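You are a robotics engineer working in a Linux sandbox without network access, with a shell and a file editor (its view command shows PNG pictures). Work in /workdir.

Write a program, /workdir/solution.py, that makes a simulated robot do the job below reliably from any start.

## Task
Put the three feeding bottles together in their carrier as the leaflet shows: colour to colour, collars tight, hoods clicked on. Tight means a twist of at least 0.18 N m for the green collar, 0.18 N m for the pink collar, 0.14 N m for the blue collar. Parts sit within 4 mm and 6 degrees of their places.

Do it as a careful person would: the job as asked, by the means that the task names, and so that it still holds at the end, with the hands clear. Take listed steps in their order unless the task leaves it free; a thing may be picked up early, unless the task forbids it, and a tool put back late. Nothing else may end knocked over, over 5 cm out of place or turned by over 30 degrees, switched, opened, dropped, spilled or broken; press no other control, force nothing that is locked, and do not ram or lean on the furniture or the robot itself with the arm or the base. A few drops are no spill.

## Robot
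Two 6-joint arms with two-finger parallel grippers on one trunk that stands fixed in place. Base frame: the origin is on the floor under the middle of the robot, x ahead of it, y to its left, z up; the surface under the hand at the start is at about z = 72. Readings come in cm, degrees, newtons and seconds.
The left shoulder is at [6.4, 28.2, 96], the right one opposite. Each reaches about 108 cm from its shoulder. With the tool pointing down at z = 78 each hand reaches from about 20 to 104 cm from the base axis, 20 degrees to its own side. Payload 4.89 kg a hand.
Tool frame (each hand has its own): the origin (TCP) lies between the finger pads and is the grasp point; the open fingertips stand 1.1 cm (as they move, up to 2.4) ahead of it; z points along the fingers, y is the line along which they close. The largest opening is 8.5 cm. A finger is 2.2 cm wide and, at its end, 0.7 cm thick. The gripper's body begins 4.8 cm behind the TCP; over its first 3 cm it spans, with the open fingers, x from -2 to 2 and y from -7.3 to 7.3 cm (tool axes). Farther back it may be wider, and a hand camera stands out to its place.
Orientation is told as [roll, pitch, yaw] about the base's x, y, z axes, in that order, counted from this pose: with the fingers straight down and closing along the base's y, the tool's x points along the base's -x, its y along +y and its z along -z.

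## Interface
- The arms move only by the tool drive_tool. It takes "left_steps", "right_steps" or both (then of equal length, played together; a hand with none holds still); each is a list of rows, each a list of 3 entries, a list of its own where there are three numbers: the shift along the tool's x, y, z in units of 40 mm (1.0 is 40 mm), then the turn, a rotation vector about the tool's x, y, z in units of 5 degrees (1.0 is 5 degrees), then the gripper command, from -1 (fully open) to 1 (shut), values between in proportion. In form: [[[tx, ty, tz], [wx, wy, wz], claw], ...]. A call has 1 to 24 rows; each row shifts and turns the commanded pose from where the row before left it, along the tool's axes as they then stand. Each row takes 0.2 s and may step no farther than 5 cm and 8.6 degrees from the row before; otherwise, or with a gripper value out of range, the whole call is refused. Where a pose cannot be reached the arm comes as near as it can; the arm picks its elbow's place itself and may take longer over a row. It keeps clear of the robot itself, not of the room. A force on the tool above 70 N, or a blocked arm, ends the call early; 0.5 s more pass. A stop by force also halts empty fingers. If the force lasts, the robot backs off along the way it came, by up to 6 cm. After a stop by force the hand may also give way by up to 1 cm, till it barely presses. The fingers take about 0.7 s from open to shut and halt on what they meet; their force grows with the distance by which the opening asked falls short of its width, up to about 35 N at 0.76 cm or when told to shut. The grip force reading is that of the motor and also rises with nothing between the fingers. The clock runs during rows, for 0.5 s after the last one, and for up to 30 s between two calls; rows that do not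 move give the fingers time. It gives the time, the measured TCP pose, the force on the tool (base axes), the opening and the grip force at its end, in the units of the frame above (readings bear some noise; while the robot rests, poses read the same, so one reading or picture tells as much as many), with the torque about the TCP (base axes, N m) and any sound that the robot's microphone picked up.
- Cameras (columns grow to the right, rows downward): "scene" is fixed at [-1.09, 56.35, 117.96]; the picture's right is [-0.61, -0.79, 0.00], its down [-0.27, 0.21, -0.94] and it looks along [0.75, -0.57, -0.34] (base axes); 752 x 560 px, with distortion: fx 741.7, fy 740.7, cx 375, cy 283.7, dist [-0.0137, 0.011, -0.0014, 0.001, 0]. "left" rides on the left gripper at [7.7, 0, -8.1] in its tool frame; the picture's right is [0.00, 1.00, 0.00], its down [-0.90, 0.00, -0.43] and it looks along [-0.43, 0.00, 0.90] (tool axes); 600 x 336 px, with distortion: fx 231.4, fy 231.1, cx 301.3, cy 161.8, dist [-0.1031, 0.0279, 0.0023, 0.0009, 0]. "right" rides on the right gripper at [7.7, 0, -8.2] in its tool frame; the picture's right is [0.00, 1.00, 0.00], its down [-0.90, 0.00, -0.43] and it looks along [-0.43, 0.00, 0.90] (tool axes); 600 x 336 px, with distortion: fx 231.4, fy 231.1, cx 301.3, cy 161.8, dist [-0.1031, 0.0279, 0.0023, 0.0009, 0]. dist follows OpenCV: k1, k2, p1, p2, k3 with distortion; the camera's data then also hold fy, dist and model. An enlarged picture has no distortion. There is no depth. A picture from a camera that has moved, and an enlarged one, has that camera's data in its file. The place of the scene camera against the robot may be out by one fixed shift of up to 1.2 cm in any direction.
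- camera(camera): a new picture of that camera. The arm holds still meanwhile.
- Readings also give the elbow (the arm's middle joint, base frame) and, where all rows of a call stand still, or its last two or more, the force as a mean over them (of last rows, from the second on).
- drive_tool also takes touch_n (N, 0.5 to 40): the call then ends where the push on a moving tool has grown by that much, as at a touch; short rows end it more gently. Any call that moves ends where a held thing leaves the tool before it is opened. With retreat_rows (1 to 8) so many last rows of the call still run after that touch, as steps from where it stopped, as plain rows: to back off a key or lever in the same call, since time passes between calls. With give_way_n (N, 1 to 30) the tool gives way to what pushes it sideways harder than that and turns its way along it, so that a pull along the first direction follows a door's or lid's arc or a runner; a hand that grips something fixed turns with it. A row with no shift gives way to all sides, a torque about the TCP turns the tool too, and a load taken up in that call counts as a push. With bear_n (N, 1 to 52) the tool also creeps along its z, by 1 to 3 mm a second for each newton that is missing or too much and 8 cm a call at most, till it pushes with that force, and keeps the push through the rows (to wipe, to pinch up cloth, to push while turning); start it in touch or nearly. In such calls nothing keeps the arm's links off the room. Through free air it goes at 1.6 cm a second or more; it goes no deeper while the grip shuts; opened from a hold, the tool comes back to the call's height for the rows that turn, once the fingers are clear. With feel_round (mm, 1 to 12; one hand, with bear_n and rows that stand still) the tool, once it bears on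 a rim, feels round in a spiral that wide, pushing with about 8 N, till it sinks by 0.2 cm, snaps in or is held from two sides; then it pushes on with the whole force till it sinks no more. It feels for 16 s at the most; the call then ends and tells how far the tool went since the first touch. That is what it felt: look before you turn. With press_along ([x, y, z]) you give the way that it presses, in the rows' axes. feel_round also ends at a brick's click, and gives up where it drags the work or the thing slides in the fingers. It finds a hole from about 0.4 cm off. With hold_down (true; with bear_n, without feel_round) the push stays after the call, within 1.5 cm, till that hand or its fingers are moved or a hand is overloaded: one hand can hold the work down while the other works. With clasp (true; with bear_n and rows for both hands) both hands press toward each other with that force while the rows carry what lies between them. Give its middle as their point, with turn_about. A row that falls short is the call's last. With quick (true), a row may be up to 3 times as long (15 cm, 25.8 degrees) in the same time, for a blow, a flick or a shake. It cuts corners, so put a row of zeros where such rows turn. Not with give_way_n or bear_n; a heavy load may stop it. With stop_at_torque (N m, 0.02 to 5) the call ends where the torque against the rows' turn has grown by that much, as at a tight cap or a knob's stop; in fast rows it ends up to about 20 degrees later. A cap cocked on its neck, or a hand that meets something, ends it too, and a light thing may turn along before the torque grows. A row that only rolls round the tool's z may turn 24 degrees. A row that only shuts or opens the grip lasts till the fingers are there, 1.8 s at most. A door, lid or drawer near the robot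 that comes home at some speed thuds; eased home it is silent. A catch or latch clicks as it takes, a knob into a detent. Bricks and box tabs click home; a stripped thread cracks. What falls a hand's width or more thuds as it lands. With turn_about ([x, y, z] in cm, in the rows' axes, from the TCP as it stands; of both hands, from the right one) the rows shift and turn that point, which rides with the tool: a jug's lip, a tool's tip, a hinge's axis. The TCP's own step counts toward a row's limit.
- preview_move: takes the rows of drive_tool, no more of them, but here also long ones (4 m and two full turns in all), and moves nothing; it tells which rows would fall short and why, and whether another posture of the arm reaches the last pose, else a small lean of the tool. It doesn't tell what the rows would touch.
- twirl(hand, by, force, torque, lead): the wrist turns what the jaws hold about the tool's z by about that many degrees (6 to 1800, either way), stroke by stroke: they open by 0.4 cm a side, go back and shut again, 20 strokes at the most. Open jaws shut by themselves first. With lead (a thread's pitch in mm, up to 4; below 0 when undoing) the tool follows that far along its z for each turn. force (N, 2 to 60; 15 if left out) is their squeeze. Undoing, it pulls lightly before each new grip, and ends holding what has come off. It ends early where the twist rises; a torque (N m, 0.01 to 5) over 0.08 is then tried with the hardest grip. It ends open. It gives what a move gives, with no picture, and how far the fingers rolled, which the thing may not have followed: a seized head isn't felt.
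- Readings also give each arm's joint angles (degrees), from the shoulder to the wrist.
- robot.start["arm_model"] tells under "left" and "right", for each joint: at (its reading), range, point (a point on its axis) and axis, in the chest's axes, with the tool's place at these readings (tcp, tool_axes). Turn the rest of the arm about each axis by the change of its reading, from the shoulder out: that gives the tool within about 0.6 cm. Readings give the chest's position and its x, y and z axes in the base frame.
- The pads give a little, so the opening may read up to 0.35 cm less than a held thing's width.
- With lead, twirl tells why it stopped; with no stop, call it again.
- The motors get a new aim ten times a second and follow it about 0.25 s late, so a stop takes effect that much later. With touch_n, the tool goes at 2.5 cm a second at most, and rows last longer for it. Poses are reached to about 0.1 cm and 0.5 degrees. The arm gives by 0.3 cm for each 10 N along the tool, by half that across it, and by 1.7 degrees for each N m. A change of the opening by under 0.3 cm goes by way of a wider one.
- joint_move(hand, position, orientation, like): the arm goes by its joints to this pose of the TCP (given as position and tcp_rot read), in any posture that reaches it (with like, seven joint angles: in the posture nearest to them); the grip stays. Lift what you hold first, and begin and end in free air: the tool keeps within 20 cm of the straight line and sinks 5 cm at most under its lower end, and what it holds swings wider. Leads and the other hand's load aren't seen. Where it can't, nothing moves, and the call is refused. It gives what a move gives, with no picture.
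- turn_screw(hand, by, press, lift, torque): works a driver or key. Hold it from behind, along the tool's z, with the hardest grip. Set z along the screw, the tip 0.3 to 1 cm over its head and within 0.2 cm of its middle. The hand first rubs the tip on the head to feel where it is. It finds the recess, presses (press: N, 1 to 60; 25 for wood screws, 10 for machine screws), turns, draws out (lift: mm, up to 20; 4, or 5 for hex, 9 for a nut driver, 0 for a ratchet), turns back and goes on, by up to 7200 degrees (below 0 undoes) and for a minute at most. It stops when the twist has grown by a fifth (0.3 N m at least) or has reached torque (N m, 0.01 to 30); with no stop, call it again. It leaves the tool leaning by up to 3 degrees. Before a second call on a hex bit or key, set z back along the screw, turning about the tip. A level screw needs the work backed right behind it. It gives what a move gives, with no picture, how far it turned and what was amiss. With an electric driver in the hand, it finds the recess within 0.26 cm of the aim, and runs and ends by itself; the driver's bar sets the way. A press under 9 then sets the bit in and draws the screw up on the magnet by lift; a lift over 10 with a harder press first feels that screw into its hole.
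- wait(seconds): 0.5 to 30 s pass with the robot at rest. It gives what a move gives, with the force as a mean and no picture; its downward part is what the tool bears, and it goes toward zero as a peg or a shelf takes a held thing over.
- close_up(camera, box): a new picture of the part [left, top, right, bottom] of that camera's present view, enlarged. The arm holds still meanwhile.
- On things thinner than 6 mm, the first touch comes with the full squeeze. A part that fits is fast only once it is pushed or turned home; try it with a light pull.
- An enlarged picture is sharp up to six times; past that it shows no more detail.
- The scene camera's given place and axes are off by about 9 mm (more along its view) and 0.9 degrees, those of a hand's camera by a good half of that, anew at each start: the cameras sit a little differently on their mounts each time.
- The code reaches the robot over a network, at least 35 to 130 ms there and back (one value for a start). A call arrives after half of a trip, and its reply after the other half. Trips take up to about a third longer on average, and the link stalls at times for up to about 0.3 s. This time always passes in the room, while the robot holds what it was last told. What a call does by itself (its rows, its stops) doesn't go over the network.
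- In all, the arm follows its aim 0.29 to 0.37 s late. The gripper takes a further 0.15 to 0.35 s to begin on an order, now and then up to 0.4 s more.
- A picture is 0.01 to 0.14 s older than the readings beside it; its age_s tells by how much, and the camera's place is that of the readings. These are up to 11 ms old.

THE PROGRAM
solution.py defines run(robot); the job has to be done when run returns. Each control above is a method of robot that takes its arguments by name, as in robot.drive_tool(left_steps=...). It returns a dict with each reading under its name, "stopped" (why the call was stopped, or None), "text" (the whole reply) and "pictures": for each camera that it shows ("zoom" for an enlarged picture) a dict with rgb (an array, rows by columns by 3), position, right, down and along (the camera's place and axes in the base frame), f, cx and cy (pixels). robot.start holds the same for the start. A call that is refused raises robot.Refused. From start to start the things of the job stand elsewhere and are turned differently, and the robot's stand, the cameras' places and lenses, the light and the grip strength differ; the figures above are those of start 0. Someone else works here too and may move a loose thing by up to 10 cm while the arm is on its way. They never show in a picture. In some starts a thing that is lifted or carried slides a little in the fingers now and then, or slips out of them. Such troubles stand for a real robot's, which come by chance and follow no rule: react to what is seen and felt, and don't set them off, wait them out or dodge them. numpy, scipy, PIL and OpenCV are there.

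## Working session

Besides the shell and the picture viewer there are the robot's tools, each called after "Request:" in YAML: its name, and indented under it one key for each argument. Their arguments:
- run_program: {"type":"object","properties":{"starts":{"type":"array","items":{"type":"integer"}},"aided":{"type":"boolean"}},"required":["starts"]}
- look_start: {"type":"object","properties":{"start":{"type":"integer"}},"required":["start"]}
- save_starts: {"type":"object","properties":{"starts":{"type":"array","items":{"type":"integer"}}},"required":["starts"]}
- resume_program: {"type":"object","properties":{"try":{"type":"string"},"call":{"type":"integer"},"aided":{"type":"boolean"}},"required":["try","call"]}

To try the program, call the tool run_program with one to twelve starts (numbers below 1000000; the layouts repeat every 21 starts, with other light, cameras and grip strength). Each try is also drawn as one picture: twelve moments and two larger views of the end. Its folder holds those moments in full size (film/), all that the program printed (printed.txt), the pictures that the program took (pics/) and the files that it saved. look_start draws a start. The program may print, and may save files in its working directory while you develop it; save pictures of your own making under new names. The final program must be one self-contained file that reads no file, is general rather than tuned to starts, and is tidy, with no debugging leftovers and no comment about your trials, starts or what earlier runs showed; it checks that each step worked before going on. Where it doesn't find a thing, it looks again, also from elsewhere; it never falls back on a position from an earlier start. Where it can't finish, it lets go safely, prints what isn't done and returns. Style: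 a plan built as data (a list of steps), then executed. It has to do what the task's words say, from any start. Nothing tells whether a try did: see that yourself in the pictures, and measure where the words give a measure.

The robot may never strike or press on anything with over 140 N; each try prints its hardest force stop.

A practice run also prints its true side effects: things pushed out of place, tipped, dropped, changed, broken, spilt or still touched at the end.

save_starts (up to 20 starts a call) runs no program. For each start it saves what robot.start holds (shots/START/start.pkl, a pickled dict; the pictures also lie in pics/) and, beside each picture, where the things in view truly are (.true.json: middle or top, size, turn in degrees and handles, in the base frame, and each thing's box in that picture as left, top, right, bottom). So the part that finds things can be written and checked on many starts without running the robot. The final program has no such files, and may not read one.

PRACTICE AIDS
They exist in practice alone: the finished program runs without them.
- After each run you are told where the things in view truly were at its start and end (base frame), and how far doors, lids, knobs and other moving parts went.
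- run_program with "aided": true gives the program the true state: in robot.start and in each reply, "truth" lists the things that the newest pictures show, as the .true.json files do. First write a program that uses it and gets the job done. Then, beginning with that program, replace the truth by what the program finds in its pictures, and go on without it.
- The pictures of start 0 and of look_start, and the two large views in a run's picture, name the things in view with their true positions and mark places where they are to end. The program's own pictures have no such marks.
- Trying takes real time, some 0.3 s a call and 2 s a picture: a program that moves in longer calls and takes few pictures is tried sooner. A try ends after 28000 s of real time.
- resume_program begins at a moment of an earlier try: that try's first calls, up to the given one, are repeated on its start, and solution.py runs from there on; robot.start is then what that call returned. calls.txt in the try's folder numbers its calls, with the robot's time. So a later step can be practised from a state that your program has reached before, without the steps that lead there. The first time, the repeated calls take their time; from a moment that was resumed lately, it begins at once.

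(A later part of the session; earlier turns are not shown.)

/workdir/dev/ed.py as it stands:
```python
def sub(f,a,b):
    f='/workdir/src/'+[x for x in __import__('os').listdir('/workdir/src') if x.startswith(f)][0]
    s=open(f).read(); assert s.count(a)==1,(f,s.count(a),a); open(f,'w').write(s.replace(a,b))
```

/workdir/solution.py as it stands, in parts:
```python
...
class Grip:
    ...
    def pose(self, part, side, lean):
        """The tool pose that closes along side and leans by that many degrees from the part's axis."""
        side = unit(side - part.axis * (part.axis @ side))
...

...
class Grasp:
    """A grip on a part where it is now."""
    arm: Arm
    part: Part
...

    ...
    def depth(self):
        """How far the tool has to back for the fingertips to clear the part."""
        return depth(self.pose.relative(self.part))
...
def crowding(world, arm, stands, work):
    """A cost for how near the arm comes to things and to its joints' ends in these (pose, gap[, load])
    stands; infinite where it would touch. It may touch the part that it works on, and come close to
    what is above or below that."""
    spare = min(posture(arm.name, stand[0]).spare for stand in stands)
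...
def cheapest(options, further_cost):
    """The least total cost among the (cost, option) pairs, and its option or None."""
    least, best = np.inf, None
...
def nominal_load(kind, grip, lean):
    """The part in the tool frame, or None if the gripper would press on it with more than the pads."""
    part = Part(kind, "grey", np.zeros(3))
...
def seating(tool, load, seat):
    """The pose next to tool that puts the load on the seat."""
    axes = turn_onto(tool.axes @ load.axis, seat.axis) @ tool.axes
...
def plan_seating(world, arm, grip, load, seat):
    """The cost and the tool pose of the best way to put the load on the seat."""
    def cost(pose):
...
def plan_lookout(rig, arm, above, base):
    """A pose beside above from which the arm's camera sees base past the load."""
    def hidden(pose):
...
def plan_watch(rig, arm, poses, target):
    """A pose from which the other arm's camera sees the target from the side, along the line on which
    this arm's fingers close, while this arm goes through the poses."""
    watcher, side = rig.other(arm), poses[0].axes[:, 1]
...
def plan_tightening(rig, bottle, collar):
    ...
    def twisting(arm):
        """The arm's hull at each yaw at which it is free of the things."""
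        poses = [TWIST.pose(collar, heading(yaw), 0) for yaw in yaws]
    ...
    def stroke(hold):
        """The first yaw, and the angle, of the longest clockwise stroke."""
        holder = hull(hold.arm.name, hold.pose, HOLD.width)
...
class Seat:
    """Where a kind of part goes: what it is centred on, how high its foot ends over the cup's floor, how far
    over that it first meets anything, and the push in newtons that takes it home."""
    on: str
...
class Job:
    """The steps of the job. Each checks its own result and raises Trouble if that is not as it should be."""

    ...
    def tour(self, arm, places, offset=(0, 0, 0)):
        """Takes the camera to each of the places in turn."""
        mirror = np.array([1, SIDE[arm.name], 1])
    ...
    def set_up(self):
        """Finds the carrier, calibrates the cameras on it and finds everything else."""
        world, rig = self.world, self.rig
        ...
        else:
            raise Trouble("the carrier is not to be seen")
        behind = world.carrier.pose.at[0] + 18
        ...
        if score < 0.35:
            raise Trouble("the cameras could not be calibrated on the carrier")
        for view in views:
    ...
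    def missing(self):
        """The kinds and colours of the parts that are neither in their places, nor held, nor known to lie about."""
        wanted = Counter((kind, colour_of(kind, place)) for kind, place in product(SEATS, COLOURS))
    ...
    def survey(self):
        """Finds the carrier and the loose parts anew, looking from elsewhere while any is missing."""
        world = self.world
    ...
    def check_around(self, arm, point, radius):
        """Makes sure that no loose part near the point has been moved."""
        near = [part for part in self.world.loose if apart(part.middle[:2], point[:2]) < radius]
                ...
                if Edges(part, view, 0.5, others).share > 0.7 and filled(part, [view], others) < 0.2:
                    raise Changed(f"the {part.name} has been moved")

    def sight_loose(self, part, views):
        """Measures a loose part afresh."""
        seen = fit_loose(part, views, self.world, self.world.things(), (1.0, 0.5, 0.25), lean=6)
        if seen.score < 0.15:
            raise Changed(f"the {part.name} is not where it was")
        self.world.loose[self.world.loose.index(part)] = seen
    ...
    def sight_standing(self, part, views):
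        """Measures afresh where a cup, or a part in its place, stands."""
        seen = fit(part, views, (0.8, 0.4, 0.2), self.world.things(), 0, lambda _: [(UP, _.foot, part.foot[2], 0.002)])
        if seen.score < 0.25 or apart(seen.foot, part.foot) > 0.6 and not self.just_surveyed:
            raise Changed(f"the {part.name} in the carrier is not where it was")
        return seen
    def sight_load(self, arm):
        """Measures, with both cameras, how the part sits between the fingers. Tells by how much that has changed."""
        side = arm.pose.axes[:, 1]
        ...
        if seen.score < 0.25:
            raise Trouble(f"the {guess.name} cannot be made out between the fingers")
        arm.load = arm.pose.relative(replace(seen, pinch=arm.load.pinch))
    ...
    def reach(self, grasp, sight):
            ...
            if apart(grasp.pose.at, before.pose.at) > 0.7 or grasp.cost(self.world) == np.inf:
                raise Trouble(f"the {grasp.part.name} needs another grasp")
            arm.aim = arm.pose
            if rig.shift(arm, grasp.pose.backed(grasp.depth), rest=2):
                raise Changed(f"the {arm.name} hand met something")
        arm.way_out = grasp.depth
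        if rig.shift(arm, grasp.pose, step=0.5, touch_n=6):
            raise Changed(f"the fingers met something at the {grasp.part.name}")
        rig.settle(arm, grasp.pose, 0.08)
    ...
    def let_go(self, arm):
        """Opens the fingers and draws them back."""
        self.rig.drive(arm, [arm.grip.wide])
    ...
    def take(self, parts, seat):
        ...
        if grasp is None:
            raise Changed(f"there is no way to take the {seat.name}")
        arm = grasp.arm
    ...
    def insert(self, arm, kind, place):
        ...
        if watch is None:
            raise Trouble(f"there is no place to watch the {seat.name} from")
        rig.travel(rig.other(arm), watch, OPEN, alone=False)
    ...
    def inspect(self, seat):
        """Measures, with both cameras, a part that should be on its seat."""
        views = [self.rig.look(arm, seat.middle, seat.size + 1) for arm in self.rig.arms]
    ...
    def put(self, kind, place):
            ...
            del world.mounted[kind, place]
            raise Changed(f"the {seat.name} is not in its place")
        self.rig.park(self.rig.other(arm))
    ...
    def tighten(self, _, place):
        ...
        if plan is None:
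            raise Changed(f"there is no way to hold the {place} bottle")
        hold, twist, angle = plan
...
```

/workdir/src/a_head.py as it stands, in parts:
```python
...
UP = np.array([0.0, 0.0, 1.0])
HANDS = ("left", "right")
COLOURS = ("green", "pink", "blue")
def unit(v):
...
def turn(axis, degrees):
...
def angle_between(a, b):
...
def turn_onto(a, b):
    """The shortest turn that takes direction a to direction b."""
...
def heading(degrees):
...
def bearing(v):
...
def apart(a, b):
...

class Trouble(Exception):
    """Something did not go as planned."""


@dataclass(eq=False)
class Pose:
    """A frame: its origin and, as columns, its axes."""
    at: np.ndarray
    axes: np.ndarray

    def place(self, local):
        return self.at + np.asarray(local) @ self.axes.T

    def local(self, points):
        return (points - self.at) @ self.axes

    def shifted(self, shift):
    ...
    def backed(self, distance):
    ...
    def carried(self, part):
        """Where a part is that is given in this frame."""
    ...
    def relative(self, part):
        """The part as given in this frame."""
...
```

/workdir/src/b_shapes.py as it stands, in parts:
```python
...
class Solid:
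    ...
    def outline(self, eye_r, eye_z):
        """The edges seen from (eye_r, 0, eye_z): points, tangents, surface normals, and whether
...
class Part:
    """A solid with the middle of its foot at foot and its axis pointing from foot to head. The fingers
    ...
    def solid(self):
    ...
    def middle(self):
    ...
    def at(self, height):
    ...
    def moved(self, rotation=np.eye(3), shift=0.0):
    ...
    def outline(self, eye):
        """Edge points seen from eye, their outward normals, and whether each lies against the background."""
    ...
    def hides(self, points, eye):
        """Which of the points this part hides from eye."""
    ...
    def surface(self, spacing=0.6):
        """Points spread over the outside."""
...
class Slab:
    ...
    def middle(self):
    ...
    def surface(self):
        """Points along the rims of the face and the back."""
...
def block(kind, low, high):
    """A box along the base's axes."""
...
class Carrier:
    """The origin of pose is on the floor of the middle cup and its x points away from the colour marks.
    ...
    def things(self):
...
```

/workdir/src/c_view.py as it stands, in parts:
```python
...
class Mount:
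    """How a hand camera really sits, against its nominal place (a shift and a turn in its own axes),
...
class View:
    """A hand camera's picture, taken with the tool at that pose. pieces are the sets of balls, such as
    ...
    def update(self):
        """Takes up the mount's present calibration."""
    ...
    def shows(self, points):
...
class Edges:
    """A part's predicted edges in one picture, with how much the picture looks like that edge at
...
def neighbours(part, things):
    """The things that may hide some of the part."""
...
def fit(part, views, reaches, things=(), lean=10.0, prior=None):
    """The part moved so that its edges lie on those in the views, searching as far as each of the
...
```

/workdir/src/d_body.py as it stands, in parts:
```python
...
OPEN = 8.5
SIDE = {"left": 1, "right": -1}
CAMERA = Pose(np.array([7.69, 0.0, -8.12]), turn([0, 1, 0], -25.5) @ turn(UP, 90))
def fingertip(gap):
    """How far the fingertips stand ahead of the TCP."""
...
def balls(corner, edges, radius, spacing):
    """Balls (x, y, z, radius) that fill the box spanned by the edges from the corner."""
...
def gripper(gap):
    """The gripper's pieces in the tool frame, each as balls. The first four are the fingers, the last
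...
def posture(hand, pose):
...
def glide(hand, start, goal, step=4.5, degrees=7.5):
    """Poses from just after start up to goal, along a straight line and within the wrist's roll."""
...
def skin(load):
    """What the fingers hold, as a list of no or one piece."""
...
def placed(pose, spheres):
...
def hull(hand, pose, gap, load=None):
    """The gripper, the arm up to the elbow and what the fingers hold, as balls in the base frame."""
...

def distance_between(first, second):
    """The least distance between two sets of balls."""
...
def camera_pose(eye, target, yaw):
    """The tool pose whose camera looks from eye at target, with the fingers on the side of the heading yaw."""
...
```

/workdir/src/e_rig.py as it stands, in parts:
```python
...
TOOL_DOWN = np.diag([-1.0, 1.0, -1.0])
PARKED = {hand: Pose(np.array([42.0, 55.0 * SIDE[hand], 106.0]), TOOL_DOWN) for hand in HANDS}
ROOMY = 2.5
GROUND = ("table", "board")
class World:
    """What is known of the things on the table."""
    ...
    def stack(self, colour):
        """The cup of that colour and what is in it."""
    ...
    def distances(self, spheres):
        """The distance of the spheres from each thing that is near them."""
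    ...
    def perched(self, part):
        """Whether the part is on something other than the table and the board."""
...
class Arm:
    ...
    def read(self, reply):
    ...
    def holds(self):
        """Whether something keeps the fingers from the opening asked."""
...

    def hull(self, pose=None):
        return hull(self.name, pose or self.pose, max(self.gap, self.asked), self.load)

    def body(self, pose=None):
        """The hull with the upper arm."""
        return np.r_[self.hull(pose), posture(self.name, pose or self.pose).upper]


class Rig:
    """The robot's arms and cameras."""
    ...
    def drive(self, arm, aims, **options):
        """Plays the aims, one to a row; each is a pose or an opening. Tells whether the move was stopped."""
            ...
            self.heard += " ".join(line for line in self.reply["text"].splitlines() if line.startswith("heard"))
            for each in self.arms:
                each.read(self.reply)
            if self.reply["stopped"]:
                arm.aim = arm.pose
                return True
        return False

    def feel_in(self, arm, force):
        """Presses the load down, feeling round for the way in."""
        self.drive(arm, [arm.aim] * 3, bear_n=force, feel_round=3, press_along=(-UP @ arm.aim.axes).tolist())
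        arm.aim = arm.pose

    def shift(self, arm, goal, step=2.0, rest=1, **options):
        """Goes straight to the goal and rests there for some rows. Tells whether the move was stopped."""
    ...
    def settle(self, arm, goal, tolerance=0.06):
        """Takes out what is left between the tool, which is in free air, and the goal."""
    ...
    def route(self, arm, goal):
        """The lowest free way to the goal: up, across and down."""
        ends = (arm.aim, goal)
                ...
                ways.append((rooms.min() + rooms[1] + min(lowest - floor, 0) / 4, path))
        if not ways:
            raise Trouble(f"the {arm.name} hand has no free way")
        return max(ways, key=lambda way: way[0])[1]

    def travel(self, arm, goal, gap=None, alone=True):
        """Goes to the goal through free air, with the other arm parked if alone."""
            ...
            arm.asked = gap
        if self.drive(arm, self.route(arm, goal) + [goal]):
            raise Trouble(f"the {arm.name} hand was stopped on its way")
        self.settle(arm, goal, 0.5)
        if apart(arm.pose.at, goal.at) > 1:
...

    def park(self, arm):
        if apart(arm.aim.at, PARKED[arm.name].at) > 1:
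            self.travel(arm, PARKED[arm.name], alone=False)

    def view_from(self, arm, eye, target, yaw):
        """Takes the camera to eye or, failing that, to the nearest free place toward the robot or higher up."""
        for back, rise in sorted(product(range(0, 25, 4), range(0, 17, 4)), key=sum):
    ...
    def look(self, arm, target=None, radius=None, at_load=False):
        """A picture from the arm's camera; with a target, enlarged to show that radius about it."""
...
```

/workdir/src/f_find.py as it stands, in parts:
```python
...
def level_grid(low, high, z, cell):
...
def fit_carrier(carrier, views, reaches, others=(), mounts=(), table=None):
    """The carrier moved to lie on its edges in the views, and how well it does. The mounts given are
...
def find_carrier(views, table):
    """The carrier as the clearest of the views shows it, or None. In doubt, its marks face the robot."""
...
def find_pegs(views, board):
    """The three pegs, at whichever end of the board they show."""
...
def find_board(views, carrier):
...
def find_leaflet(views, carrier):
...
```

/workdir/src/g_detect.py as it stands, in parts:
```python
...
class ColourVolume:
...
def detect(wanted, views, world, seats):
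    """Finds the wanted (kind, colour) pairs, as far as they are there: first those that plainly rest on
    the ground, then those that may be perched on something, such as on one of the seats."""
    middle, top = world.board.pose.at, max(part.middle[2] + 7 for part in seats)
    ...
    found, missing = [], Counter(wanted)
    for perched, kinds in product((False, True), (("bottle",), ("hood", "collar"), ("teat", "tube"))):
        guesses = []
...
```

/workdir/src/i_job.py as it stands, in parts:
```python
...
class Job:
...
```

```bash
cd /workdir && cp -r src /tmp/src_ctx4 && cat > /tmp/p1.py <<'EOF'
exec(open('/workdir/dev/ed.py').read())
# ---- troubles
sub('a','''class Trouble(Exception):
    """Something did not go as planned."""
''','''class Trouble(Exception):
    """Something did not go as planned."""


class Changed(Trouble):
    """The things are not where they were last seen."""


class Blocked(Trouble):
    """There is no room to work at the point."""

    def __init__(self, message, point):
        super().__init__(message)
        self.point = point
''')
# ---- rig
sub('e','''            for each in self.arms:
                each.read(self.reply)
            if self.reply["stopped"]:
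                arm.aim = arm.pose
                return True
        return False
''','''            for each in self.arms:
                each.read(self.reply)
            if self.reply["stopped"]:
                arm.aim = arm.pose
            for each in self.arms:
                if each.load and not each.holds():
                    name, each.load = each.load.name, None
                    raise Changed(f"the {name} has left the fingers")
            if self.reply["stopped"]:
                return True
        return False
''')
sub('e','''        if not ways:
            raise Trouble(f"the {arm.name} hand has no free way")
        return max(ways, key=lambda way: way[0])[1]
''','''        return max(ways, key=lambda way: way[0], default=(0, None))[1]
''')
sub('e','''        """The lowest free way to the goal: up, across and down."""''','''        """The lowest free way to the goal (up, across and down), or None."""''')
sub('e','''        if self.drive(arm, self.route(arm, goal) + [goal]):
            raise Trouble(f"the {arm.name} hand was stopped on its way")
''','''        route = self.route(arm, goal)
        if route is None:
            raise Trouble(f"the {arm.name} hand has no free way")
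        if self.drive(arm, route + [goal]):
            raise Changed(f"the {arm.name} hand was stopped on its way")
''')
sub('e','''    def park(self, arm):
        if apart(arm.aim.at, PARKED[arm.name].at) > 1:
            self.travel(arm, PARKED[arm.name], alone=False)
''','''    def park(self, arm):
        """Takes the arm out of the way; the other one goes first if it hems this one in."""
        if apart(arm.aim.at, PARKED[arm.name].at) > 1:
            for each in [arm] if self.route(arm, PARKED[arm.name]) else [self.other(arm), arm]:
                self.travel(each, PARKED[each.name], alone=False)
''')
# ---- detection order
sub('g','''    """Finds the wanted (kind, colour) pairs, as far as they are there: first those that plainly rest on
    the ground, then those that may be perched on something, such as on one of the seats."""''','''    """Finds the wanted (kind, colour) pairs, as far as they are there. Large kinds come first; of each, first those
    that plainly rest on the ground, then those that may be perched on something, such as on one of the seats."""''')
sub('g','''for perched, kinds in product((False, True), (("bottle",), ("hood", "collar"), ("teat", "tube"))):''','''for kinds, perched in product((("bottle",), ("hood", "collar"), ("teat", "tube")), (False, True)):''')
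EOF
python /tmp/p1.py
cat > src/h_plan.py <<'EOF'
# ---------------------------------------------------------------- planning how to hold things

AMPLE, HOVER, LIFT = 1.5, 6.0, 4.0


@dataclass(frozen=True)
class Grip:
    """A way to hold a part: its width there, the band of its height that the pads take, and how much
    narrower an opening is asked. Held so, it may have to be let go as much as drop over its seat."""
    width: float
    low: float
    high: float
    squeeze: float = 1.3
    cost: float = 0.0
    drop: float = 0.0

    @property
    def wide(self):
        return self.width + 1.4

    @property
    def tight(self):
        return max(self.width - self.squeeze, 0.0)

    def pose(self, part, side, lean):
        """The tool pose that closes along side and leans by that many degrees from the part's axis."""
        side = unit(side - part.axis * (part.axis @ side))
        pointing = turn(side, lean) @ -part.axis
        axes = np.array([np.cross(side, pointing), side, pointing]).T
        far_edge, sign = (self.low, 1) if abs(lean) <= 90 else (self.high, -1)
        back = sign * part.axis @ axes
        inward = np.array([np.copysign(1, back[0]), 0, -1])
        inset = inward * np.minimum(1.1, (self.high - self.low) / 4 / (np.abs(back) + 1e-6))
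        far_corner = np.array([-1.1 * inward[0], 0, fingertip(self.width)])
        return Pose(part.at(far_edge + sign * inset @ back) - axes @ (far_corner + inset), axes)

    def agrees(self, gap):
        return -min(0.55, self.squeeze - 0.17) < gap - self.width < 0.3


# The vent tubes are brittle, so they are squeezed gently.
GRIPS = {"bottle": [Grip(5.2, 5.5, 8.5), Grip(5.2, 4.0, 8.5, cost=0.1)],
         "tube": [Grip(1.7, 7.95, 8.7, squeeze=0.42), Grip(3.6, 6.9, 8.4, squeeze=0.55, cost=0.3, drop=0.8)],
         "teat": [Grip(2.5, 0.45, 1.3), Grip(1.15, 2.6, 4.0, cost=0.6)],
         "collar": [Grip(5.04, 0.25, 1.2)],
         "hood": [Grip(5.06, 0.5, 2.4)]}


@dataclass
class Grasp:
    """A grip on a part where it is now."""
    arm: Arm
    part: Part
    grip: Grip
    side: np.ndarray
    lean: float

    @property
    def pose(self):
        return self.grip.pose(self.part, self.side, self.lean)

    @property
    def depth(self):
        """How far the tool has to back for the fingertips to clear the part."""
        return depth(self.pose.relative(self.part))

    def cost(self, world):
        pose, lifted = self.pose, self.pose.shifted(LIFT * UP)
        return crowding(world, self.arm, [(pose, self.grip.width), (lifted, self.grip.width, pose.relative(self.part))] + [
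            (pose.backed(back), self.grip.wide) for back in np.linspace(0, self.depth + HOVER, 5)], self.part)

    def likeness(self, other):
        """From 0, for another arm or grip, up to 2, for the same pose as well."""
        same = self.arm is other.arm and self.grip is other.grip
        return same * (1 + max(np.sum(self.pose.axes * other.pose.axes) - 2, 0) * (apart(self.pose.at, other.pose.at) < 3))


def depth(load):
    return fingertip(2 * load.solid.radius) - load.surface()[:, 2].min() + 1.0


@cache
def parked_beside(hand):
    """The other arm where it is parked, as balls."""
    other = HANDS[1 - HANDS.index(hand)]
    return body(other, PARKED[other], OPEN)


def crowding(world, arm, stands, work):
    """A cost for how near the arm comes to things and to its joints' ends in these (pose, gap[, load])
    stands; infinite where it would touch. It may touch the part that it works on, and come close to
    what is above or below that."""
    spare = min(posture(arm.name, stand[0]).spare for stand in stands)
    if spare < 4:
        return np.inf
    spheres = np.concatenate([hull(arm.name, *stand) for stand in stands])
    across_middle = spheres[spheres[:, 1] * SIDE[arm.name] < 0]
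    if len(across_middle) and distance_between(across_middle, parked_beside(arm.name)) < ROOMY:
        return np.inf
    cost = max(1 - spare / 25, 0) ** 2
    for thing, distance in world.distances(spheres).items():
        if thing is not work:
            margin = 0.35 if thing.kind in GROUND or apart(thing.middle[:2], work.middle[:2]) < 1 else AMPLE
            cost += 2 * max(1 - distance / margin, 0) ** 3 if distance > 0.08 else np.inf
    return cost


def cheapest(options, further_cost):
    """The least total cost among the (cost, option) pairs, and its option or None."""
    least, best = np.inf, None
    for cost, option in sorted(options, key=lambda each: each[0]):
        if cost >= least:
            break
        cost += further_cost(option)
        if cost < least:
            least, best = cost, option
    return least, best


@cache
def nominal_load(kind, grip, lean):
    """The part in the tool frame, or None if the gripper would press on it with more than the pads."""
    part = Part(kind, "grey", np.zeros(3))
    load = grip.pose(part, heading(0), lean).relative(part)
    pieces = gripper(round(grip.width, 1))
    pads, rest = ((load.distance(spheres[:, :3]) - spheres[:, 3]).min() for spheres in map(np.concatenate, (pieces[:4], pieces[4:])))
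    return load if pads > -0.15 and rest > 0.15 else None


def seating(tool, load, seat):
    """The pose next to tool that puts the load on the seat."""
    axes = turn_onto(tool.axes @ load.axis, seat.axis) @ tool.axes
    return Pose(seat.foot - axes @ load.foot, axes)


def plan_seating(world, arm, grip, load, seat):
    """The cost and the tool pose of the best way to put the load on the seat."""
    def cost(pose):
        pose = pose.shifted(grip.drop * UP)
        return crowding(world, arm, [(pose.shifted(rise * UP), grip.width) for rise in (0, 4, 9, 14)]
                        + [(pose.backed(back), grip.wide) for back in (0, 3, 6, 10)], seat)

    first = seating(Pose(seat.foot, TOOL_DOWN), load, seat)
    poses = [first.turned(turn(UP, degrees), seat.middle) for degrees in range(0, 360, 15) if first.axes[2, 2] < 0.02]
    return cheapest([(abs(posture(arm.name, pose).roll) / 900, pose) for pose in poses], cost)


def plan_grasp(rig, parts, seat, failed=()):
    """The best grasp on one of the parts with which it can be put on the seat, or None. It keeps away
    from the grasps that have failed, and prefers a part that is perched on something."""
    @cache
    def seating_cost(arm, grip, lean):
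        return plan_seating(rig.world, arm, grip, nominal_load(seat.kind, grip, lean), seat)[0]

    def cost(grasp):
        placing = seating_cost(grasp.arm, grasp.grip, grasp.lean)
        return placing + grasp.cost(rig.world) + 0.2 * sum(map(grasp.likeness, failed)) if placing < np.inf else placing

    options = []
    for part in parts:
        level, resting = unit(np.cross(part.axis, UP) if part.tilt > 5 else heading(90)), not rig.world.perched(part)
        for side, lean in product([turn(part.axis, spin) @ level for spin in range(0, 360, 15)], range(-150, 151, 10)):
            steepness = angle_between(turn(side, lean) @ part.axis, UP)
            for grip, arm in product(GRIPS[seat.kind], rig.arms):
                if steepness < 65 and nominal_load(seat.kind, grip, lean):
                    far = apart(part.middle, PARKED[arm.name].at) / 100
                    options.append((grip.cost + abs(lean) / 40 + (steepness / 45) ** 2 + far + 5 * resting, Grasp(arm, part, grip, side, lean)))
    return cheapest(options, cost)[1]


def free_spots(world, part):
    """Poses in which to put the part down at the roomiest places on the board: upright, else leaning so
    that it tips upright or onto its side, else lying."""
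    places = world.board.pose.place(level_grid((-9, -30), (10, 31), 0, 2).reshape(-1, 3))
    room = np.min([thing.distance(places + 2 * UP) for thing in world.things() if thing.kind not in GROUND], axis=0)
    best = places[np.argmax(room)]
    second = places[np.argmax(room * (np.linalg.norm(places - best, axis=1) > 12))]
    for tilt, sign, place in product((0, 50, 60, RESTS[part.kind][1]), (1, -1), (best, second)):
        spot = Part(part.kind, part.colour, np.zeros(3), turn(heading(90), sign * tilt) @ UP)
        if tilt or sign > 0:
            yield spot.moved(shift=place - [*spot.middle[:2], spot.surface(0.2)[:, 2].min()])


def plan_lookout(rig, arm, above, base):
    """A pose beside above from which the arm's camera sees base past the load."""
    def hidden(pose):
        view = View(arm.lens, arm.mount, pose, [placed(pose, piece) for piece in gripper(round(arm.gap, 1))[:4] + skin(arm.load)])
        free = rig.room(arm, [pose, pose.shifted(10 * UP)]) > 1.0
        return 1 - view.shows(base.outline(view.eye)[0]).mean() if free else np.inf

    shifts = [distance * heading(degrees) + rise * UP for distance, degrees, rise in product((3, 6, 9), range(0, 360, 45), (0, 4))]
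    return cheapest([(np.linalg.norm(shift) / 40, above.shifted(shift)) for shift in shifts], hidden)[1] or above


def plan_watch(rig, arm, poses, target):
    """A pose from which the other arm's camera sees the target from the side, along the line on which
    this arm's fingers close, while this arm goes through the poses."""
    watcher, side = rig.other(arm), poses[0].axes[:, 1]
    worker = np.concatenate([body(arm.name, pose, arm.grip.wide) for pose in poses])
    points = target + np.arange(-3, 4)[:, None] * UP
    beside = [part for part in rig.world.things() if isinstance(part, Part) and apart(part.middle[:2], target[:2]) > 3]

    def cost(pose):
        if (posture(watcher.name, pose).spare < 8 or rig.world.room(watcher.hull(pose)) < ROOMY
                or distance_between(body(watcher.name, pose, OPEN), worker) < ROOMY or not rig.route(watcher, pose)):
            return np.inf
        return np.any([part.hides(points, pose.place(CAMERA.at)) for part in beside], axis=0).mean()

    options = []
    for yaw, rise, distance in product(range(0, 360, 15), (15, 25, 40), (26, 33)):
        eye = target + distance * (np.sin(np.radians(rise)) * UP - np.cos(np.radians(rise)) * heading(yaw))
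        askew = 1 - abs(heading(yaw) @ side)
        options.append((2 * askew + rise / 100 + distance / 60 + apart(eye, watcher.aim.at) / 150, camera_pose(eye, target, yaw)))
    return cheapest(options, cost)[1]


HOLD, TWIST = Grip(5.2, 4.6, 8.5), Grip(5.04, 0.0, 1.2)


def plan_tightening(rig, bottle, collar, failed=()):
    """A grasp that holds the bottle from the side, the grasp on the collar that begins the longest
    stroke beside it, and that stroke's angle; or None."""
    world, yaws = rig.world, np.arange(0, 360, 10)

    @cache
    def twisting(arm):
        """The arm's hull at each yaw at which it is free of the things."""
        poses = [TWIST.pose(collar, heading(yaw), 0) for yaw in yaws]
        stands = [[(pose, TWIST.width), (pose, TWIST.wide), (pose.backed(4), TWIST.wide)] for pose in poses]
        return [hull(arm.name, *stand[1]) if crowding(world, arm, stand, collar) < 2 else None for stand in stands]

    def stroke(hold):
        """The first yaw, and the angle, of the longest clockwise stroke."""
        holder = body(hold.arm.name, hold.pose, HOLD.width)
        free = [each is not None and distance_between(each, holder) > 0.5 for each in twisting(rig.other(hold.arm))]
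        lengths = [np.argmin([free[i - k] for k in range(8)] + [False]) - 1 for i in range(len(yaws))]
        rolls = [abs(posture(rig.other(hold.arm).name, TWIST.pose(collar, heading(yaw), 0)).roll) for yaw in yaws]
        first = np.argmax(np.array(lengths) - np.array(rolls) / 400)
        return yaws[first], 10 * lengths[first]

    def cost(hold):
        stands = [(hold.pose.backed(back), HOLD.wide - 0.3) for back in np.linspace(0, hold.depth + 2, 4)]
        crowded = crowding(world, hold.arm, stands, bottle)
        angle = stroke(hold)[1] if crowded < np.inf else 0
        return crowded + (70 - angle) / 20 + 0.2 * sum(map(hold.likeness, failed)) if angle >= 20 else np.inf

    options = [(abs(abs(lean) - 65) / 50, Grasp(arm, bottle, HOLD, heading(yaw), lean))
               for arm, yaw, lean in product(rig.arms, range(0, 360, 15), (-50, -58, -66, -74, -82, 66, 74, 82, 90))]
    hold = cheapest(options, cost)[1]
    if hold is None:
        return None
    yaw, angle = stroke(hold)
    return hold, Grasp(rig.other(hold.arm), collar, TWIST, heading(yaw), 0), angle


EOF
cat > /tmp/p2.py <<'EOF'
exec(open('/workdir/dev/ed.py').read())
sub('d','''def distance_between(first, second):''','''def body(hand, pose, gap, load=None):
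    """The hull with the upper arm."""
    return np.r_[hull(hand, pose, gap, load), posture(hand, pose).upper]


def distance_between(first, second):''')
sub('e','''    def hull(self, pose=None):
        return hull(self.name, pose or self.pose, max(self.gap, self.asked), self.load)

    def body(self, pose=None):
        """The hull with the upper arm."""
        return np.r_[self.hull(pose), posture(self.name, pose or self.pose).upper]
''','''    def hull(self, pose):
        return hull(self.name, pose, max(self.gap, self.asked), self.load)

    def body(self):
        return body(self.name, self.pose, max(self.gap, self.asked), self.load)
''')
EOF
python /tmp/p2.py; grep -n "hull()" src/*; tail -c 200 src/g_detect.py | od -c | tail -3
```

```text
0000260   a   r   t   )  \n                   r   e   t   u   r   n    
0000300   f   o   u   n   d  \n  \n  \n
0000310
```

```bash
cd /workdir && cat > src/i_job.py <<'EOF'
# ---------------------------------------------------------------- the job

@dataclass(frozen=True)
class Seat:
    """Where a kind of part goes: what it is centred on, how high its foot ends over the cup's floor, how far
    over that it first meets anything, the push in newtons that takes it home, and the sound that it then makes."""
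    on: str
    height: float
    entry: float
    push: float
    sound: str = ""


SEATS = {"bottle": Seat("cup", 0.0, 3.2, 8), "tube": Seat("bottle", 3.7, 1.0, 5), "teat": Seat("tube", 11.45, 0.9, 6),
         "collar": Seat("bottle", 10.7, 1.1, 8), "hood": Seat("collar", 11.3, 0.9, 25, "snap")}
OWN_COLOURS = {"tube": "white", "teat": "amber"}
TIGHT = {"green": 0.18, "pink": 0.18, "blue": 0.14}
TWIST_MARGIN = 0.22
# A collar goes down by PITCH a turn, and takes between these many degrees to be tight.
PITCH, LEAST_TURN, MOST_TURN = 0.3, 500, 1200

# Places for the cameras as (eye, target, yaw). They are given from the middle cup and for the left hand.
OVER_TABLE = [((-22, 40, 38), (-8, 36, 0), 0), ((3, 42, 36), (0, 36, 0), 0), ((3, 14, 38), (-2, 14, 0), 0), ((-22, 12, 38), (-8, 14, 0), 0)]
NEAR_CARRIER = [((-3, 12, 25), (-3, 0, 0), -90), ((-22, 0, 24), (-2, 0, 0), 0), ((-4, 0, 26), (-3, 0, 0), 0), ((-6, -9, 25), (-2, 0, 0), 70)]
ELSEWHERE = [(0, 0, 0), (8, -9, -4), (-5, 9, -2), (4, 16, 2)]


def colour_of(kind, place):
    return OWN_COLOURS.get(kind, place)


class Job:
    """The steps of the job. Each checks its own result and raises Trouble if that is not as it should be."""

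    def __init__(self, robot):
        self.world = World()
        self.rig = Rig(robot, self.world)
        self.fast, self.turned = set(), Counter()
        self.surveyed = self.just_surveyed = False
        self.blocked, self.tried, self.insertions = None, [], 0

    # ------------------------------------------------------------ looking

    def tour(self, arm, places, offset=(0, 0, 0)):
        """Takes the camera to each of the places in turn."""
        mirror = np.array([1, SIDE[arm.name], 1])
        for eye, target, yaw in places:
            origin = self.world.carrier.pose.at
            self.rig.view_from(arm, origin + np.add(eye, offset) * mirror, origin + target * mirror, yaw * mirror[1])
            yield

    def set_up(self):
        """Finds the carrier, calibrates the cameras on it and finds everything else."""
        world, rig = self.world, self.rig
        world.carrier, world.fixed = None, [block("unknown", (25, -80, world.table), (115, 80, 99))]
        for (x, y), arm in product(((52, 4), (66, -6), (40, 20), (75, 25)), rig.arms):
            eye = np.array([x, y * SIDE[arm.name], 115.0])
            rig.view_from(arm, eye, eye + [12, 0, -42], 0)
            world.carrier = find_carrier([rig.look(arm)], world.table)
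            if world.carrier:
                break
        else:
            raise Trouble("the carrier is not to be seen")
        behind = world.carrier.pose.at[0] + 18
        world.fixed = [block("unknown", (20, -70, world.table), (100, 70, 83)), block("unknown", (behind, -70, world.table), (behind + 20, 70, 98.5))]
        views, zooms = [], []
        for arm in rig.arms:
            for i, _ in enumerate(self.tour(arm, OVER_TABLE + NEAR_CARRIER)):
                views.append(rig.look(arm))
                zooms += [rig.look(arm, (dot.foot + 2 * cup.middle) / 3, 5)
                          for dot, cup in zip(world.carrier.dots, world.carrier.cups.values()) if i > 1]
        mounts = [arm.mount for arm in rig.arms]
        carrier, score = fit_carrier(world.carrier, zooms, (2, 1.2, 0.7, 0.4, 0.25, 0.2), mounts=mounts, table=world.table)
        if score < 0.35:
            for arm in rig.arms:
                arm.mount = Mount()
            raise Trouble("the cameras could not be calibrated on the carrier")
        for view in views:
            view.update()
        world.carrier, world.table = carrier, carrier.pose.at[2] - Carrier.RISE
        world.board = find_board(views, carrier)
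        world.fixed = [world.board, *find_pegs(views, world.board), find_leaflet(views, carrier)]
        self.find_parts([view for view in views if view.eye[2] > world.table + 32])
        self.surveyed = not self.missing()

    def seat(self, kind, place):
        return Part(kind, colour_of(kind, place), self.world.carrier.cups[place].foot + SEATS[kind].height * UP)

    def missing(self):
        """The kinds and colours of the parts that are neither in their places, nor held, nor known to lie about."""
        wanted = Counter((kind, colour_of(kind, place)) for kind, place in product(SEATS, COLOURS))
        known = [*self.world.loose, *self.world.mounted.values(), *(arm.load for arm in self.rig.arms if arm.load)]
        return list((wanted - Counter((part.kind, part.colour) for part in known)).elements())

    def find_parts(self, views):
        """Finds the loose parts. A part on top of a stack becomes one of them if it shows somewhere else."""
        world = self.world
        world.loose = []
        tops = {(part.kind, place): part for place in COLOURS for part in world.stack(place)[1:][-1:]}
        doubtful = {key: part for key, part in tops.items() if key not in self.fast and not evident(part, views, world.things())}
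        world.mounted = {key: part for key, part in world.mounted.items() if key not in doubtful}
        seats = [self.seat(kind, place) for place in COLOURS for kind in [*SEATS][len(world.stack(place)) - 1:][:1]]
        world.loose = detect(self.missing(), views, world, seats)
        for key, part in doubtful.items():
            world.loose = [other for other in world.loose if other.name != part.name or apart(other.middle, part.middle) > 1]
            if (part.kind, part.colour) in self.missing():
                world.mounted[key] = part

    def survey(self):
        """Finds the carrier and the loose parts anew, looking from elsewhere while any is missing."""
        world = self.world
        for offset in ELSEWHERE:
            views = [self.rig.look(arm) for arm in self.rig.arms for _ in self.tour(arm, OVER_TABLE, offset)]
            old = world.carrier
            new, score = fit_carrier(old, views, (1.5, 0.8, 0.4), world.mounted.values())
            if score < 0.35:
                new = fit_carrier(find_carrier(views, world.table) or old, views, (1.5, 0.8, 0.4))[0]
            world.carrier = new
            world.mounted = {key: new.pose.carried(old.pose.relative(part)) for key, part in world.mounted.items()}
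            self.find_parts(views)
            if not self.missing():
                break
        self.surveyed = self.just_surveyed = True

    def check_around(self, arm, point, radius):
        """Makes sure that no loose part near the point has been moved."""
        near = [part for part in self.world.loose if apart(part.middle[:2], point[:2]) < radius]
        if near and not self.just_surveyed:
            view, things = self.rig.look(arm), self.world.things()
            for part in near:
                if Edges(part, view, 0.5, neighbours(part, things)).share > 0.7 and filled(part, [view], things) < 0.12:
                    raise Changed(f"the {part.name} has been moved")

    def sight_loose(self, part, views):
        """Measures a loose part afresh."""
        world = self.world
        seen = fit_loose(part, views, world, world.things(), (1.0, 0.5, 0.25), lean=6)
        world.loose[world.loose.index(part)] = seen
        if not evident(seen, views[-1:], world.things()):
            raise Changed(f"the {part.name} is not where it was")
        return seen

    def sight_standing(self, part, views):
        """Measures afresh where a cup, or a part in its place, stands."""
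        seen = fit(part, views, (0.8, 0.4, 0.2), self.world.things(), 0, lambda each: [(UP, each.foot, part.foot[2], 0.002)])
        if seen.score < 0.25 or apart(seen.foot, part.foot) > 0.6 and not self.just_surveyed:
            raise Changed(f"the {part.name} in the carrier is not where it was")
        return seen

    def sight_load(self, arm):
        """Measures, with both cameras, how the part sits between the fingers. Tells by how much that has changed."""
        side = arm.pose.axes[:, 1]
        guess = replace(arm.pose.carried(arm.load), pinch=side * np.sqrt(max(1 - arm.gap / arm.grip.width, 0)))
        views = [self.rig.look(each, guess.middle, guess.size + 1, at_load=True) for each in self.rig.arms]

        def centred(part):
            return [(side, part.at(height), side @ arm.pose.at, 0.01) for height in (arm.grip.low, arm.grip.high)]

        seen = max((fit(guess, views, reaches, self.world.things(), lean, centred)
                    for reaches, lean in (((0.5, 0.3, 0.15), 4), ((2.0, 1.0, 0.5, 0.3, 0.15), 15))), key=lambda part: part.score)
        if seen.score < 0.25:
            raise Trouble(f"the {guess.name} cannot be made out between the fingers")
        arm.load = arm.pose.relative(replace(seen, pinch=arm.load.pinch))
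        return max(apart(seen.at(height), guess.at(height)) for height in (0, seen.solid.height))

    def inspect(self, seat):
        """Measures, with both cameras, a part that should be on its seat."""
        views = [self.rig.look(arm, seat.middle, seat.size + 1) for arm in self.rig.arms]
        return fit(seat, views, (1.0, 0.5, 0.25), self.world.things(), lean=5)

    # ------------------------------------------------------------ handling

    def close_on(self, grasp, way_out):
        """Takes the open fingers the last of the way, feeling for anything in it, and shuts them."""
        arm = grasp.arm
        arm.way_out = way_out
        if self.rig.shift(arm, grasp.pose, step=0.5, touch_n=6):
            raise Changed(f"the fingers met something at the {grasp.part.name}")
        self.rig.settle(arm, grasp.pose)
        self.shut(grasp)

    def shut(self, grasp):
        self.rig.drive(grasp.arm, [grasp.grip.tight])
        if not grasp.grip.agrees(grasp.arm.gap):
            raise Changed(f"the fingers missed the {grasp.part.name}")

    def let_go(self, arm):
        """Opens the fingers and draws them back."""
        arm.load = None
        self.rig.drive(arm, [arm.grip.wide])
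        self.rig.shift(arm, arm.aim.backed(arm.way_out), step=1.0, rest=2)
        arm.way_out = 0.0

    def take(self, grasp):
        """Picks up a part, which is measured twice on the way to it."""
        rig, arm, views = self.rig, grasp.arm, []
        self.tried.append(grasp)
        arm.grip = grasp.grip
        rig.travel(arm, grasp.pose.backed(grasp.depth + HOVER), grasp.grip.wide)
        self.check_around(arm, grasp.part.middle, 20)
        for _ in range(2):
            views.append(rig.look(arm, grasp.part.middle, grasp.part.size + 1))
            before, grasp = grasp, replace(grasp, part=self.sight_loose(grasp.part, views))
            if apart(grasp.pose.at, before.pose.at) > 0.7 or grasp.cost(self.world) == np.inf:
                raise Trouble(f"the {grasp.part.name} needs another grasp")
            arm.aim = arm.pose
            if rig.shift(arm, grasp.pose.backed(grasp.depth), rest=2):
                raise Changed(f"the {arm.name} hand met something")
        self.just_surveyed = False
        self.close_on(grasp, grasp.depth)
        self.world.loose.remove(grasp.part)
        arm.load, self.insertions = grasp.pose.relative(grasp.part), 0
        rig.shift(arm, arm.aim.shifted(LIFT * UP), step=0.8)
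        arm.way_out = 0.0

    def set_aside(self, arm):
        """Puts the load down on a free spot."""
        world, rig = self.world, self.rig
        goals = (plan_seating(world, arm, arm.grip, arm.load, spot)[1] for spot in free_spots(world, arm.load))
        goal = next(filter(None, goals), None)
        if goal is None:
            raise Changed(f"there is no place to put the {arm.load.name} down")
        rig.travel(arm, goal.shifted(LIFT * UP))
        rig.shift(arm, goal.shifted((arm.grip.drop - 0.8) * UP), step=0.3, touch_n=3)
        world.loose.append(arm.pose.carried(arm.load))
        arm.way_out, self.surveyed = depth(arm.load) + 3, False
        self.let_go(arm)

    def empty_hands(self):
        for arm in self.rig.arms:
            if arm.load:
                self.set_aside(arm)

    def make_room(self, point):
        """Moves the loose part next to the point to a free spot."""
        near = [part for part in self.world.loose if apart(part.middle[:2], point[:2]) < 20]
        for part in sorted(near, key=lambda part: apart(part.middle[:2], point[:2])):
            for spot in free_spots(self.world, part):
                if grasp := plan_grasp(self.rig, [part], spot, self.tried):
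                    self.take(grasp)
                    return self.set_aside(grasp.arm)

    def lower(self, arm, goal, seat):
        """Lowers the load until it bears, and feels for the way in if that is too soon. Tells whether it is home."""
        rig, rule, earlier = self.rig, SEATS[seat.kind], len(self.rig.heard)

        def home():
            if rule.sound:
                return rule.sound in rig.heard[earlier:]
            return arm.pose.carried(arm.load).foot[2] < seat.foot[2] + arm.grip.drop + 0.3

        entry = goal.shifted((rule.entry + arm.grip.drop + 0.6) * UP)
        if rig.shift(arm, entry, step=0.5, touch_n=5):
            return False
        rig.settle(arm, entry)
        rig.shift(arm, goal.shifted(-(0.4 + rule.push / 25) * UP), step=0.2, touch_n=rule.push)
        if not home():
            rig.feel_in(arm, 1.4 * rule.push)
        return home()

    def insert(self, arm, seat, place):
        """Puts the load on the seat, which is first measured afresh, as is the load."""
        world, rig = self.world, self.rig
        self.insertions += 1
        goal = plan_seating(world, arm, arm.grip, arm.load, seat)[1]
        if goal is None or self.insertions > 3:
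            self.set_aside(arm)
            raise Trouble(f"the {seat.name} does not go in as it was held")
        base = world.mounted.get((SEATS[seat.kind].on, place), world.carrier.cups[place])
        top = max(part.at(part.solid.height)[2] for part in world.stack(place))
        over = (top + 1.0 - seat.foot[2]) * UP
        rig.travel(arm, plan_lookout(rig, arm, goal.shifted(over + UP), base))
        views = [rig.look(arm, base.middle, base.size + 1)]
        rig.shift(arm, goal.shifted(over + UP))
        watch = plan_watch(rig, arm, [goal, goal.shifted(over + UP), goal.backed(depth(arm.load) + 3)], np.r_[seat.foot[:2], top + 1.5])
        if watch is None:
            raise Trouble(f"there is no place to watch the {seat.name} from")
        rig.travel(rig.other(arm), watch, OPEN, alone=False)
        views.append(rig.look(rig.other(arm), base.middle, base.size + 1))
        seat.foot[:2] = self.sight_standing(base, views).foot[:2]
        for _ in range(3):
            change = self.sight_load(arm)
            goal = seating(goal, arm.load, seat)
            rig.shift(arm, goal.shifted(over))
            if change < 0.3:
                break
        rig.settle(arm, goal.shifted(over), 0.15)
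        self.just_surveyed = False
        if not self.lower(arm, goal, seat):
            rig.shift(arm, goal.shifted(over), step=1.0)
            raise Trouble(f"the {seat.name} stopped short of its place")
        arm.way_out = depth(arm.load) + 3
        world.mounted[seat.kind, place] = seat
        self.let_go(arm)

    def stroke(self, turner, start, angle, torque):
        """Turns the collar clockwise by the angle at most. Tells by how much, and whether the torque was reached."""
        def turned(degrees):
            return start.turned(turn(UP, -degrees), start.at).shifted(-degrees / 360 * PITCH * UP)

        if self.rig.drive(turner, [turned(degrees) for degrees in np.linspace(0, angle, angle // 6 + 1)[1:]], stop_at_torque=0.13):
            done = bearing(start.axes[:, 0] @ turn(UP, bearing(turner.pose.axes[:, 0])))
            for degrees in np.arange(done, angle + 2, 2):
                self.rig.drive(turner, [turned(degrees)] * 4)
                if turner.moment[2] >= torque:
                    return degrees, True
        return angle, False

    def screw_down(self, twist, angle, place):
        """Turns the collar, stroke by stroke, until it is tight. If it binds early, it is eased back once."""
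        rig, turner, start, eased = self.rig, twist.arm, twist.pose, False
        for _ in range(MOST_TURN // angle):
            degrees, bound = self.stroke(turner, start, angle, TIGHT[place] + TWIST_MARGIN)
            if bound and (eased or self.turned[place] > LEAST_TURN):
                return True
            if bound:
                eased = True
                rig.shift(turner, start)
            else:
                self.turned[place] += degrees
                rig.drive(turner, [TWIST.wide - 0.3, *glide(turner.name, turner.aim, start), start])
                rig.settle(turner, start, 0.15)
                self.shut(twist)
        return False

    # ------------------------------------------------------------ the steps

    def put(self, kind, place):
        world, seat = self.world, self.seat(kind, place)
        if not self.holder(kind, place):
            self.empty_hands()
            parts = [part for part in world.loose if part.name == seat.name]
            if not parts:
                raise Changed(f"the {seat.name} is not to be found")
            if any(part not in parts and part.distance(seat.surface()).min() < 0.3 for part in world.loose):
                raise Blocked(f"something is in the {seat.name}'s place", seat.middle)
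            grasp = plan_grasp(self.rig, parts, seat, self.tried)
            if grasp is None:
                raise Blocked(f"there is no way to take the {seat.name}", parts[0].middle)
            self.take(grasp)
        self.insert(self.holder(kind, place), seat, place)
        if SEATS[kind].sound:
            self.fast.add((kind, place))
        else:
            seen = self.inspect(seat)
            if seen.score < 0.2 or apart(seen.middle, seat.middle) > 0.45 or seen.tilt > 7:
                del world.mounted[kind, place]
                raise Changed(f"the {seat.name} is not in its place")
        self.tried = []

    def tighten(self, kind, place):
        world, rig = self.world, self.rig
        self.empty_hands()
        plan = plan_tightening(rig, world.mounted["bottle", place], world.mounted[kind, place], self.tried)
        if plan is None:
            raise Blocked(f"there is no way to hold the {place} bottle", world.mounted[kind, place].middle)
        hold, twist, angle = plan
        holder, turner = hold.arm, twist.arm
        holder.grip, turner.grip = HOLD, TWIST
        self.tried.append(hold)
        rig.travel(holder, hold.pose.backed(hold.depth + 2), HOLD.wide - 0.3)
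        self.check_around(holder, hold.pose.backed(10).at, 25)
        hold = replace(hold, part=self.sight_standing(hold.part, [rig.look(holder, hold.part.middle, 7)]))
        rig.settle(holder, hold.pose.backed(hold.depth), 0.1)
        self.close_on(hold, hold.depth + 2)
        rig.travel(turner, twist.pose.backed(7), TWIST.wide, alone=False)
        twist = replace(twist, part=self.sight_standing(twist.part, [rig.look(turner, twist.part.middle, 4)]))
        rig.settle(turner, twist.pose.backed(4), 0.1)
        self.just_surveyed = False
        self.close_on(twist, 10.0)
        tight = self.screw_down(twist, angle, place)
        self.let_go(turner)
        self.let_go(holder)
        if not tight:
            del world.mounted[kind, place], self.turned[place]
            raise Changed(f"the {place} collar does not take the thread")
        seat = world.mounted[kind, place] = twist.part.moved(shift=-2 * PITCH * UP)
        if self.turned[place] <= LEAST_TURN and self.inspect(seat).middle[2] > seat.middle[2] + PITCH:
            world.mounted[kind, place] = twist.part
            raise Trouble(f"the {place} collar binds before it is down")
        self.fast.add((kind, place))
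        self.tried = []

    # ------------------------------------------------------------ between the steps

    def has(self, step):
        return (step.kind, step.place) in (self.fast if step.action is Job.tighten else self.world.mounted)

    def holder(self, kind, place):
        """The arm that holds the part for that place, or None."""
        return next((arm for arm in self.rig.arms if arm.load and arm.load.name == self.seat(kind, place).name), None)

    def note(self, trouble):
        """Notes what a trouble calls for before the next step."""
        self.surveyed &= not isinstance(trouble, Changed)
        self.blocked = trouble.point if isinstance(trouble, Blocked) else None

    def get_clear(self):
        """Takes the hands off whatever a step that failed has left them at."""
        for arm in sorted(self.rig.arms, key=lambda arm: -arm.pose.at[2]):
            if arm.way_out and not arm.load:
                self.let_go(arm)
            if self.world.room(arm.hull(arm.pose)) < 0.3:
                self.rig.shift(arm, arm.aim.shifted(2 * LIFT * UP), step=0.5, touch_n=15)

    def get_ready(self):
        """Gets the hands clear, finds what is not known, and makes room where there was none."""
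        if self.world.board is None:
            self.set_up()
        self.get_clear()
        if self.blocked is not None:
            point, self.blocked = self.blocked, None
            self.make_room(point)
        if not self.surveyed:
            self.survey()

    def clear_off(self):
        self.get_clear()
        self.empty_hands()
        for arm in self.rig.arms:
            self.rig.park(arm)


EOF
cat > src/j_run.py <<'EOF'
# ---------------------------------------------------------------- the plan

@dataclass(frozen=True)
class Step:
    """The stages follow the leaflet's order; within a stage the order is free."""
    stage: int
    action: callable
    kind: str
    place: str

    def __str__(self):
        return f"{self.action.__name__} the {self.kind} at the {self.place} mark"


STAGES = [(Job.put, "bottle"), (Job.put, "tube"), (Job.put, "teat"), (Job.put, "collar"), (Job.tighten, "collar"), (Job.put, "hood")]
PLAN = [Step(stage, action, kind, place) for stage, (action, kind) in enumerate(STAGES) for place in COLOURS]
TRIES = 8


def execute(job, plan, troubles):
    """Works through the plan until it is done or a step keeps failing."""
    failures = Counter()
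    while not all(map(job.has, plan)) and max(failures.values(), default=0) < TRIES:
        step = "get ready"
        try:
            job.get_ready()
            step = min((step for step in plan if not job.has(step)),
                       key=lambda step: (step.stage, not job.holder(step.kind, step.place), failures[step] // 2))
            step.action(job, step.kind, step.place)
        except troubles as trouble:
            print(f"Trying to {step}: {trouble}.")
            failures[step] += 1
            job.note(trouble)


def run(robot):
    job, troubles = Job(robot), (Trouble, robot.Refused)
    execute(job, PLAN, troubles)
    for _ in range(3):
        try:
            job.clear_off()
            break
        except troubles as trouble:
            print(f"Trying to get the hands clear: {trouble}.")
    left = [str(step) for step in PLAN if not job.has(step)]
    print("Not done: " + "; ".join(left) if left else "All three bottles are put together.")
    if "crack" in job.rig.heard:
        print("Something was heard to crack.")
EOF
```

```text
(no output)
```

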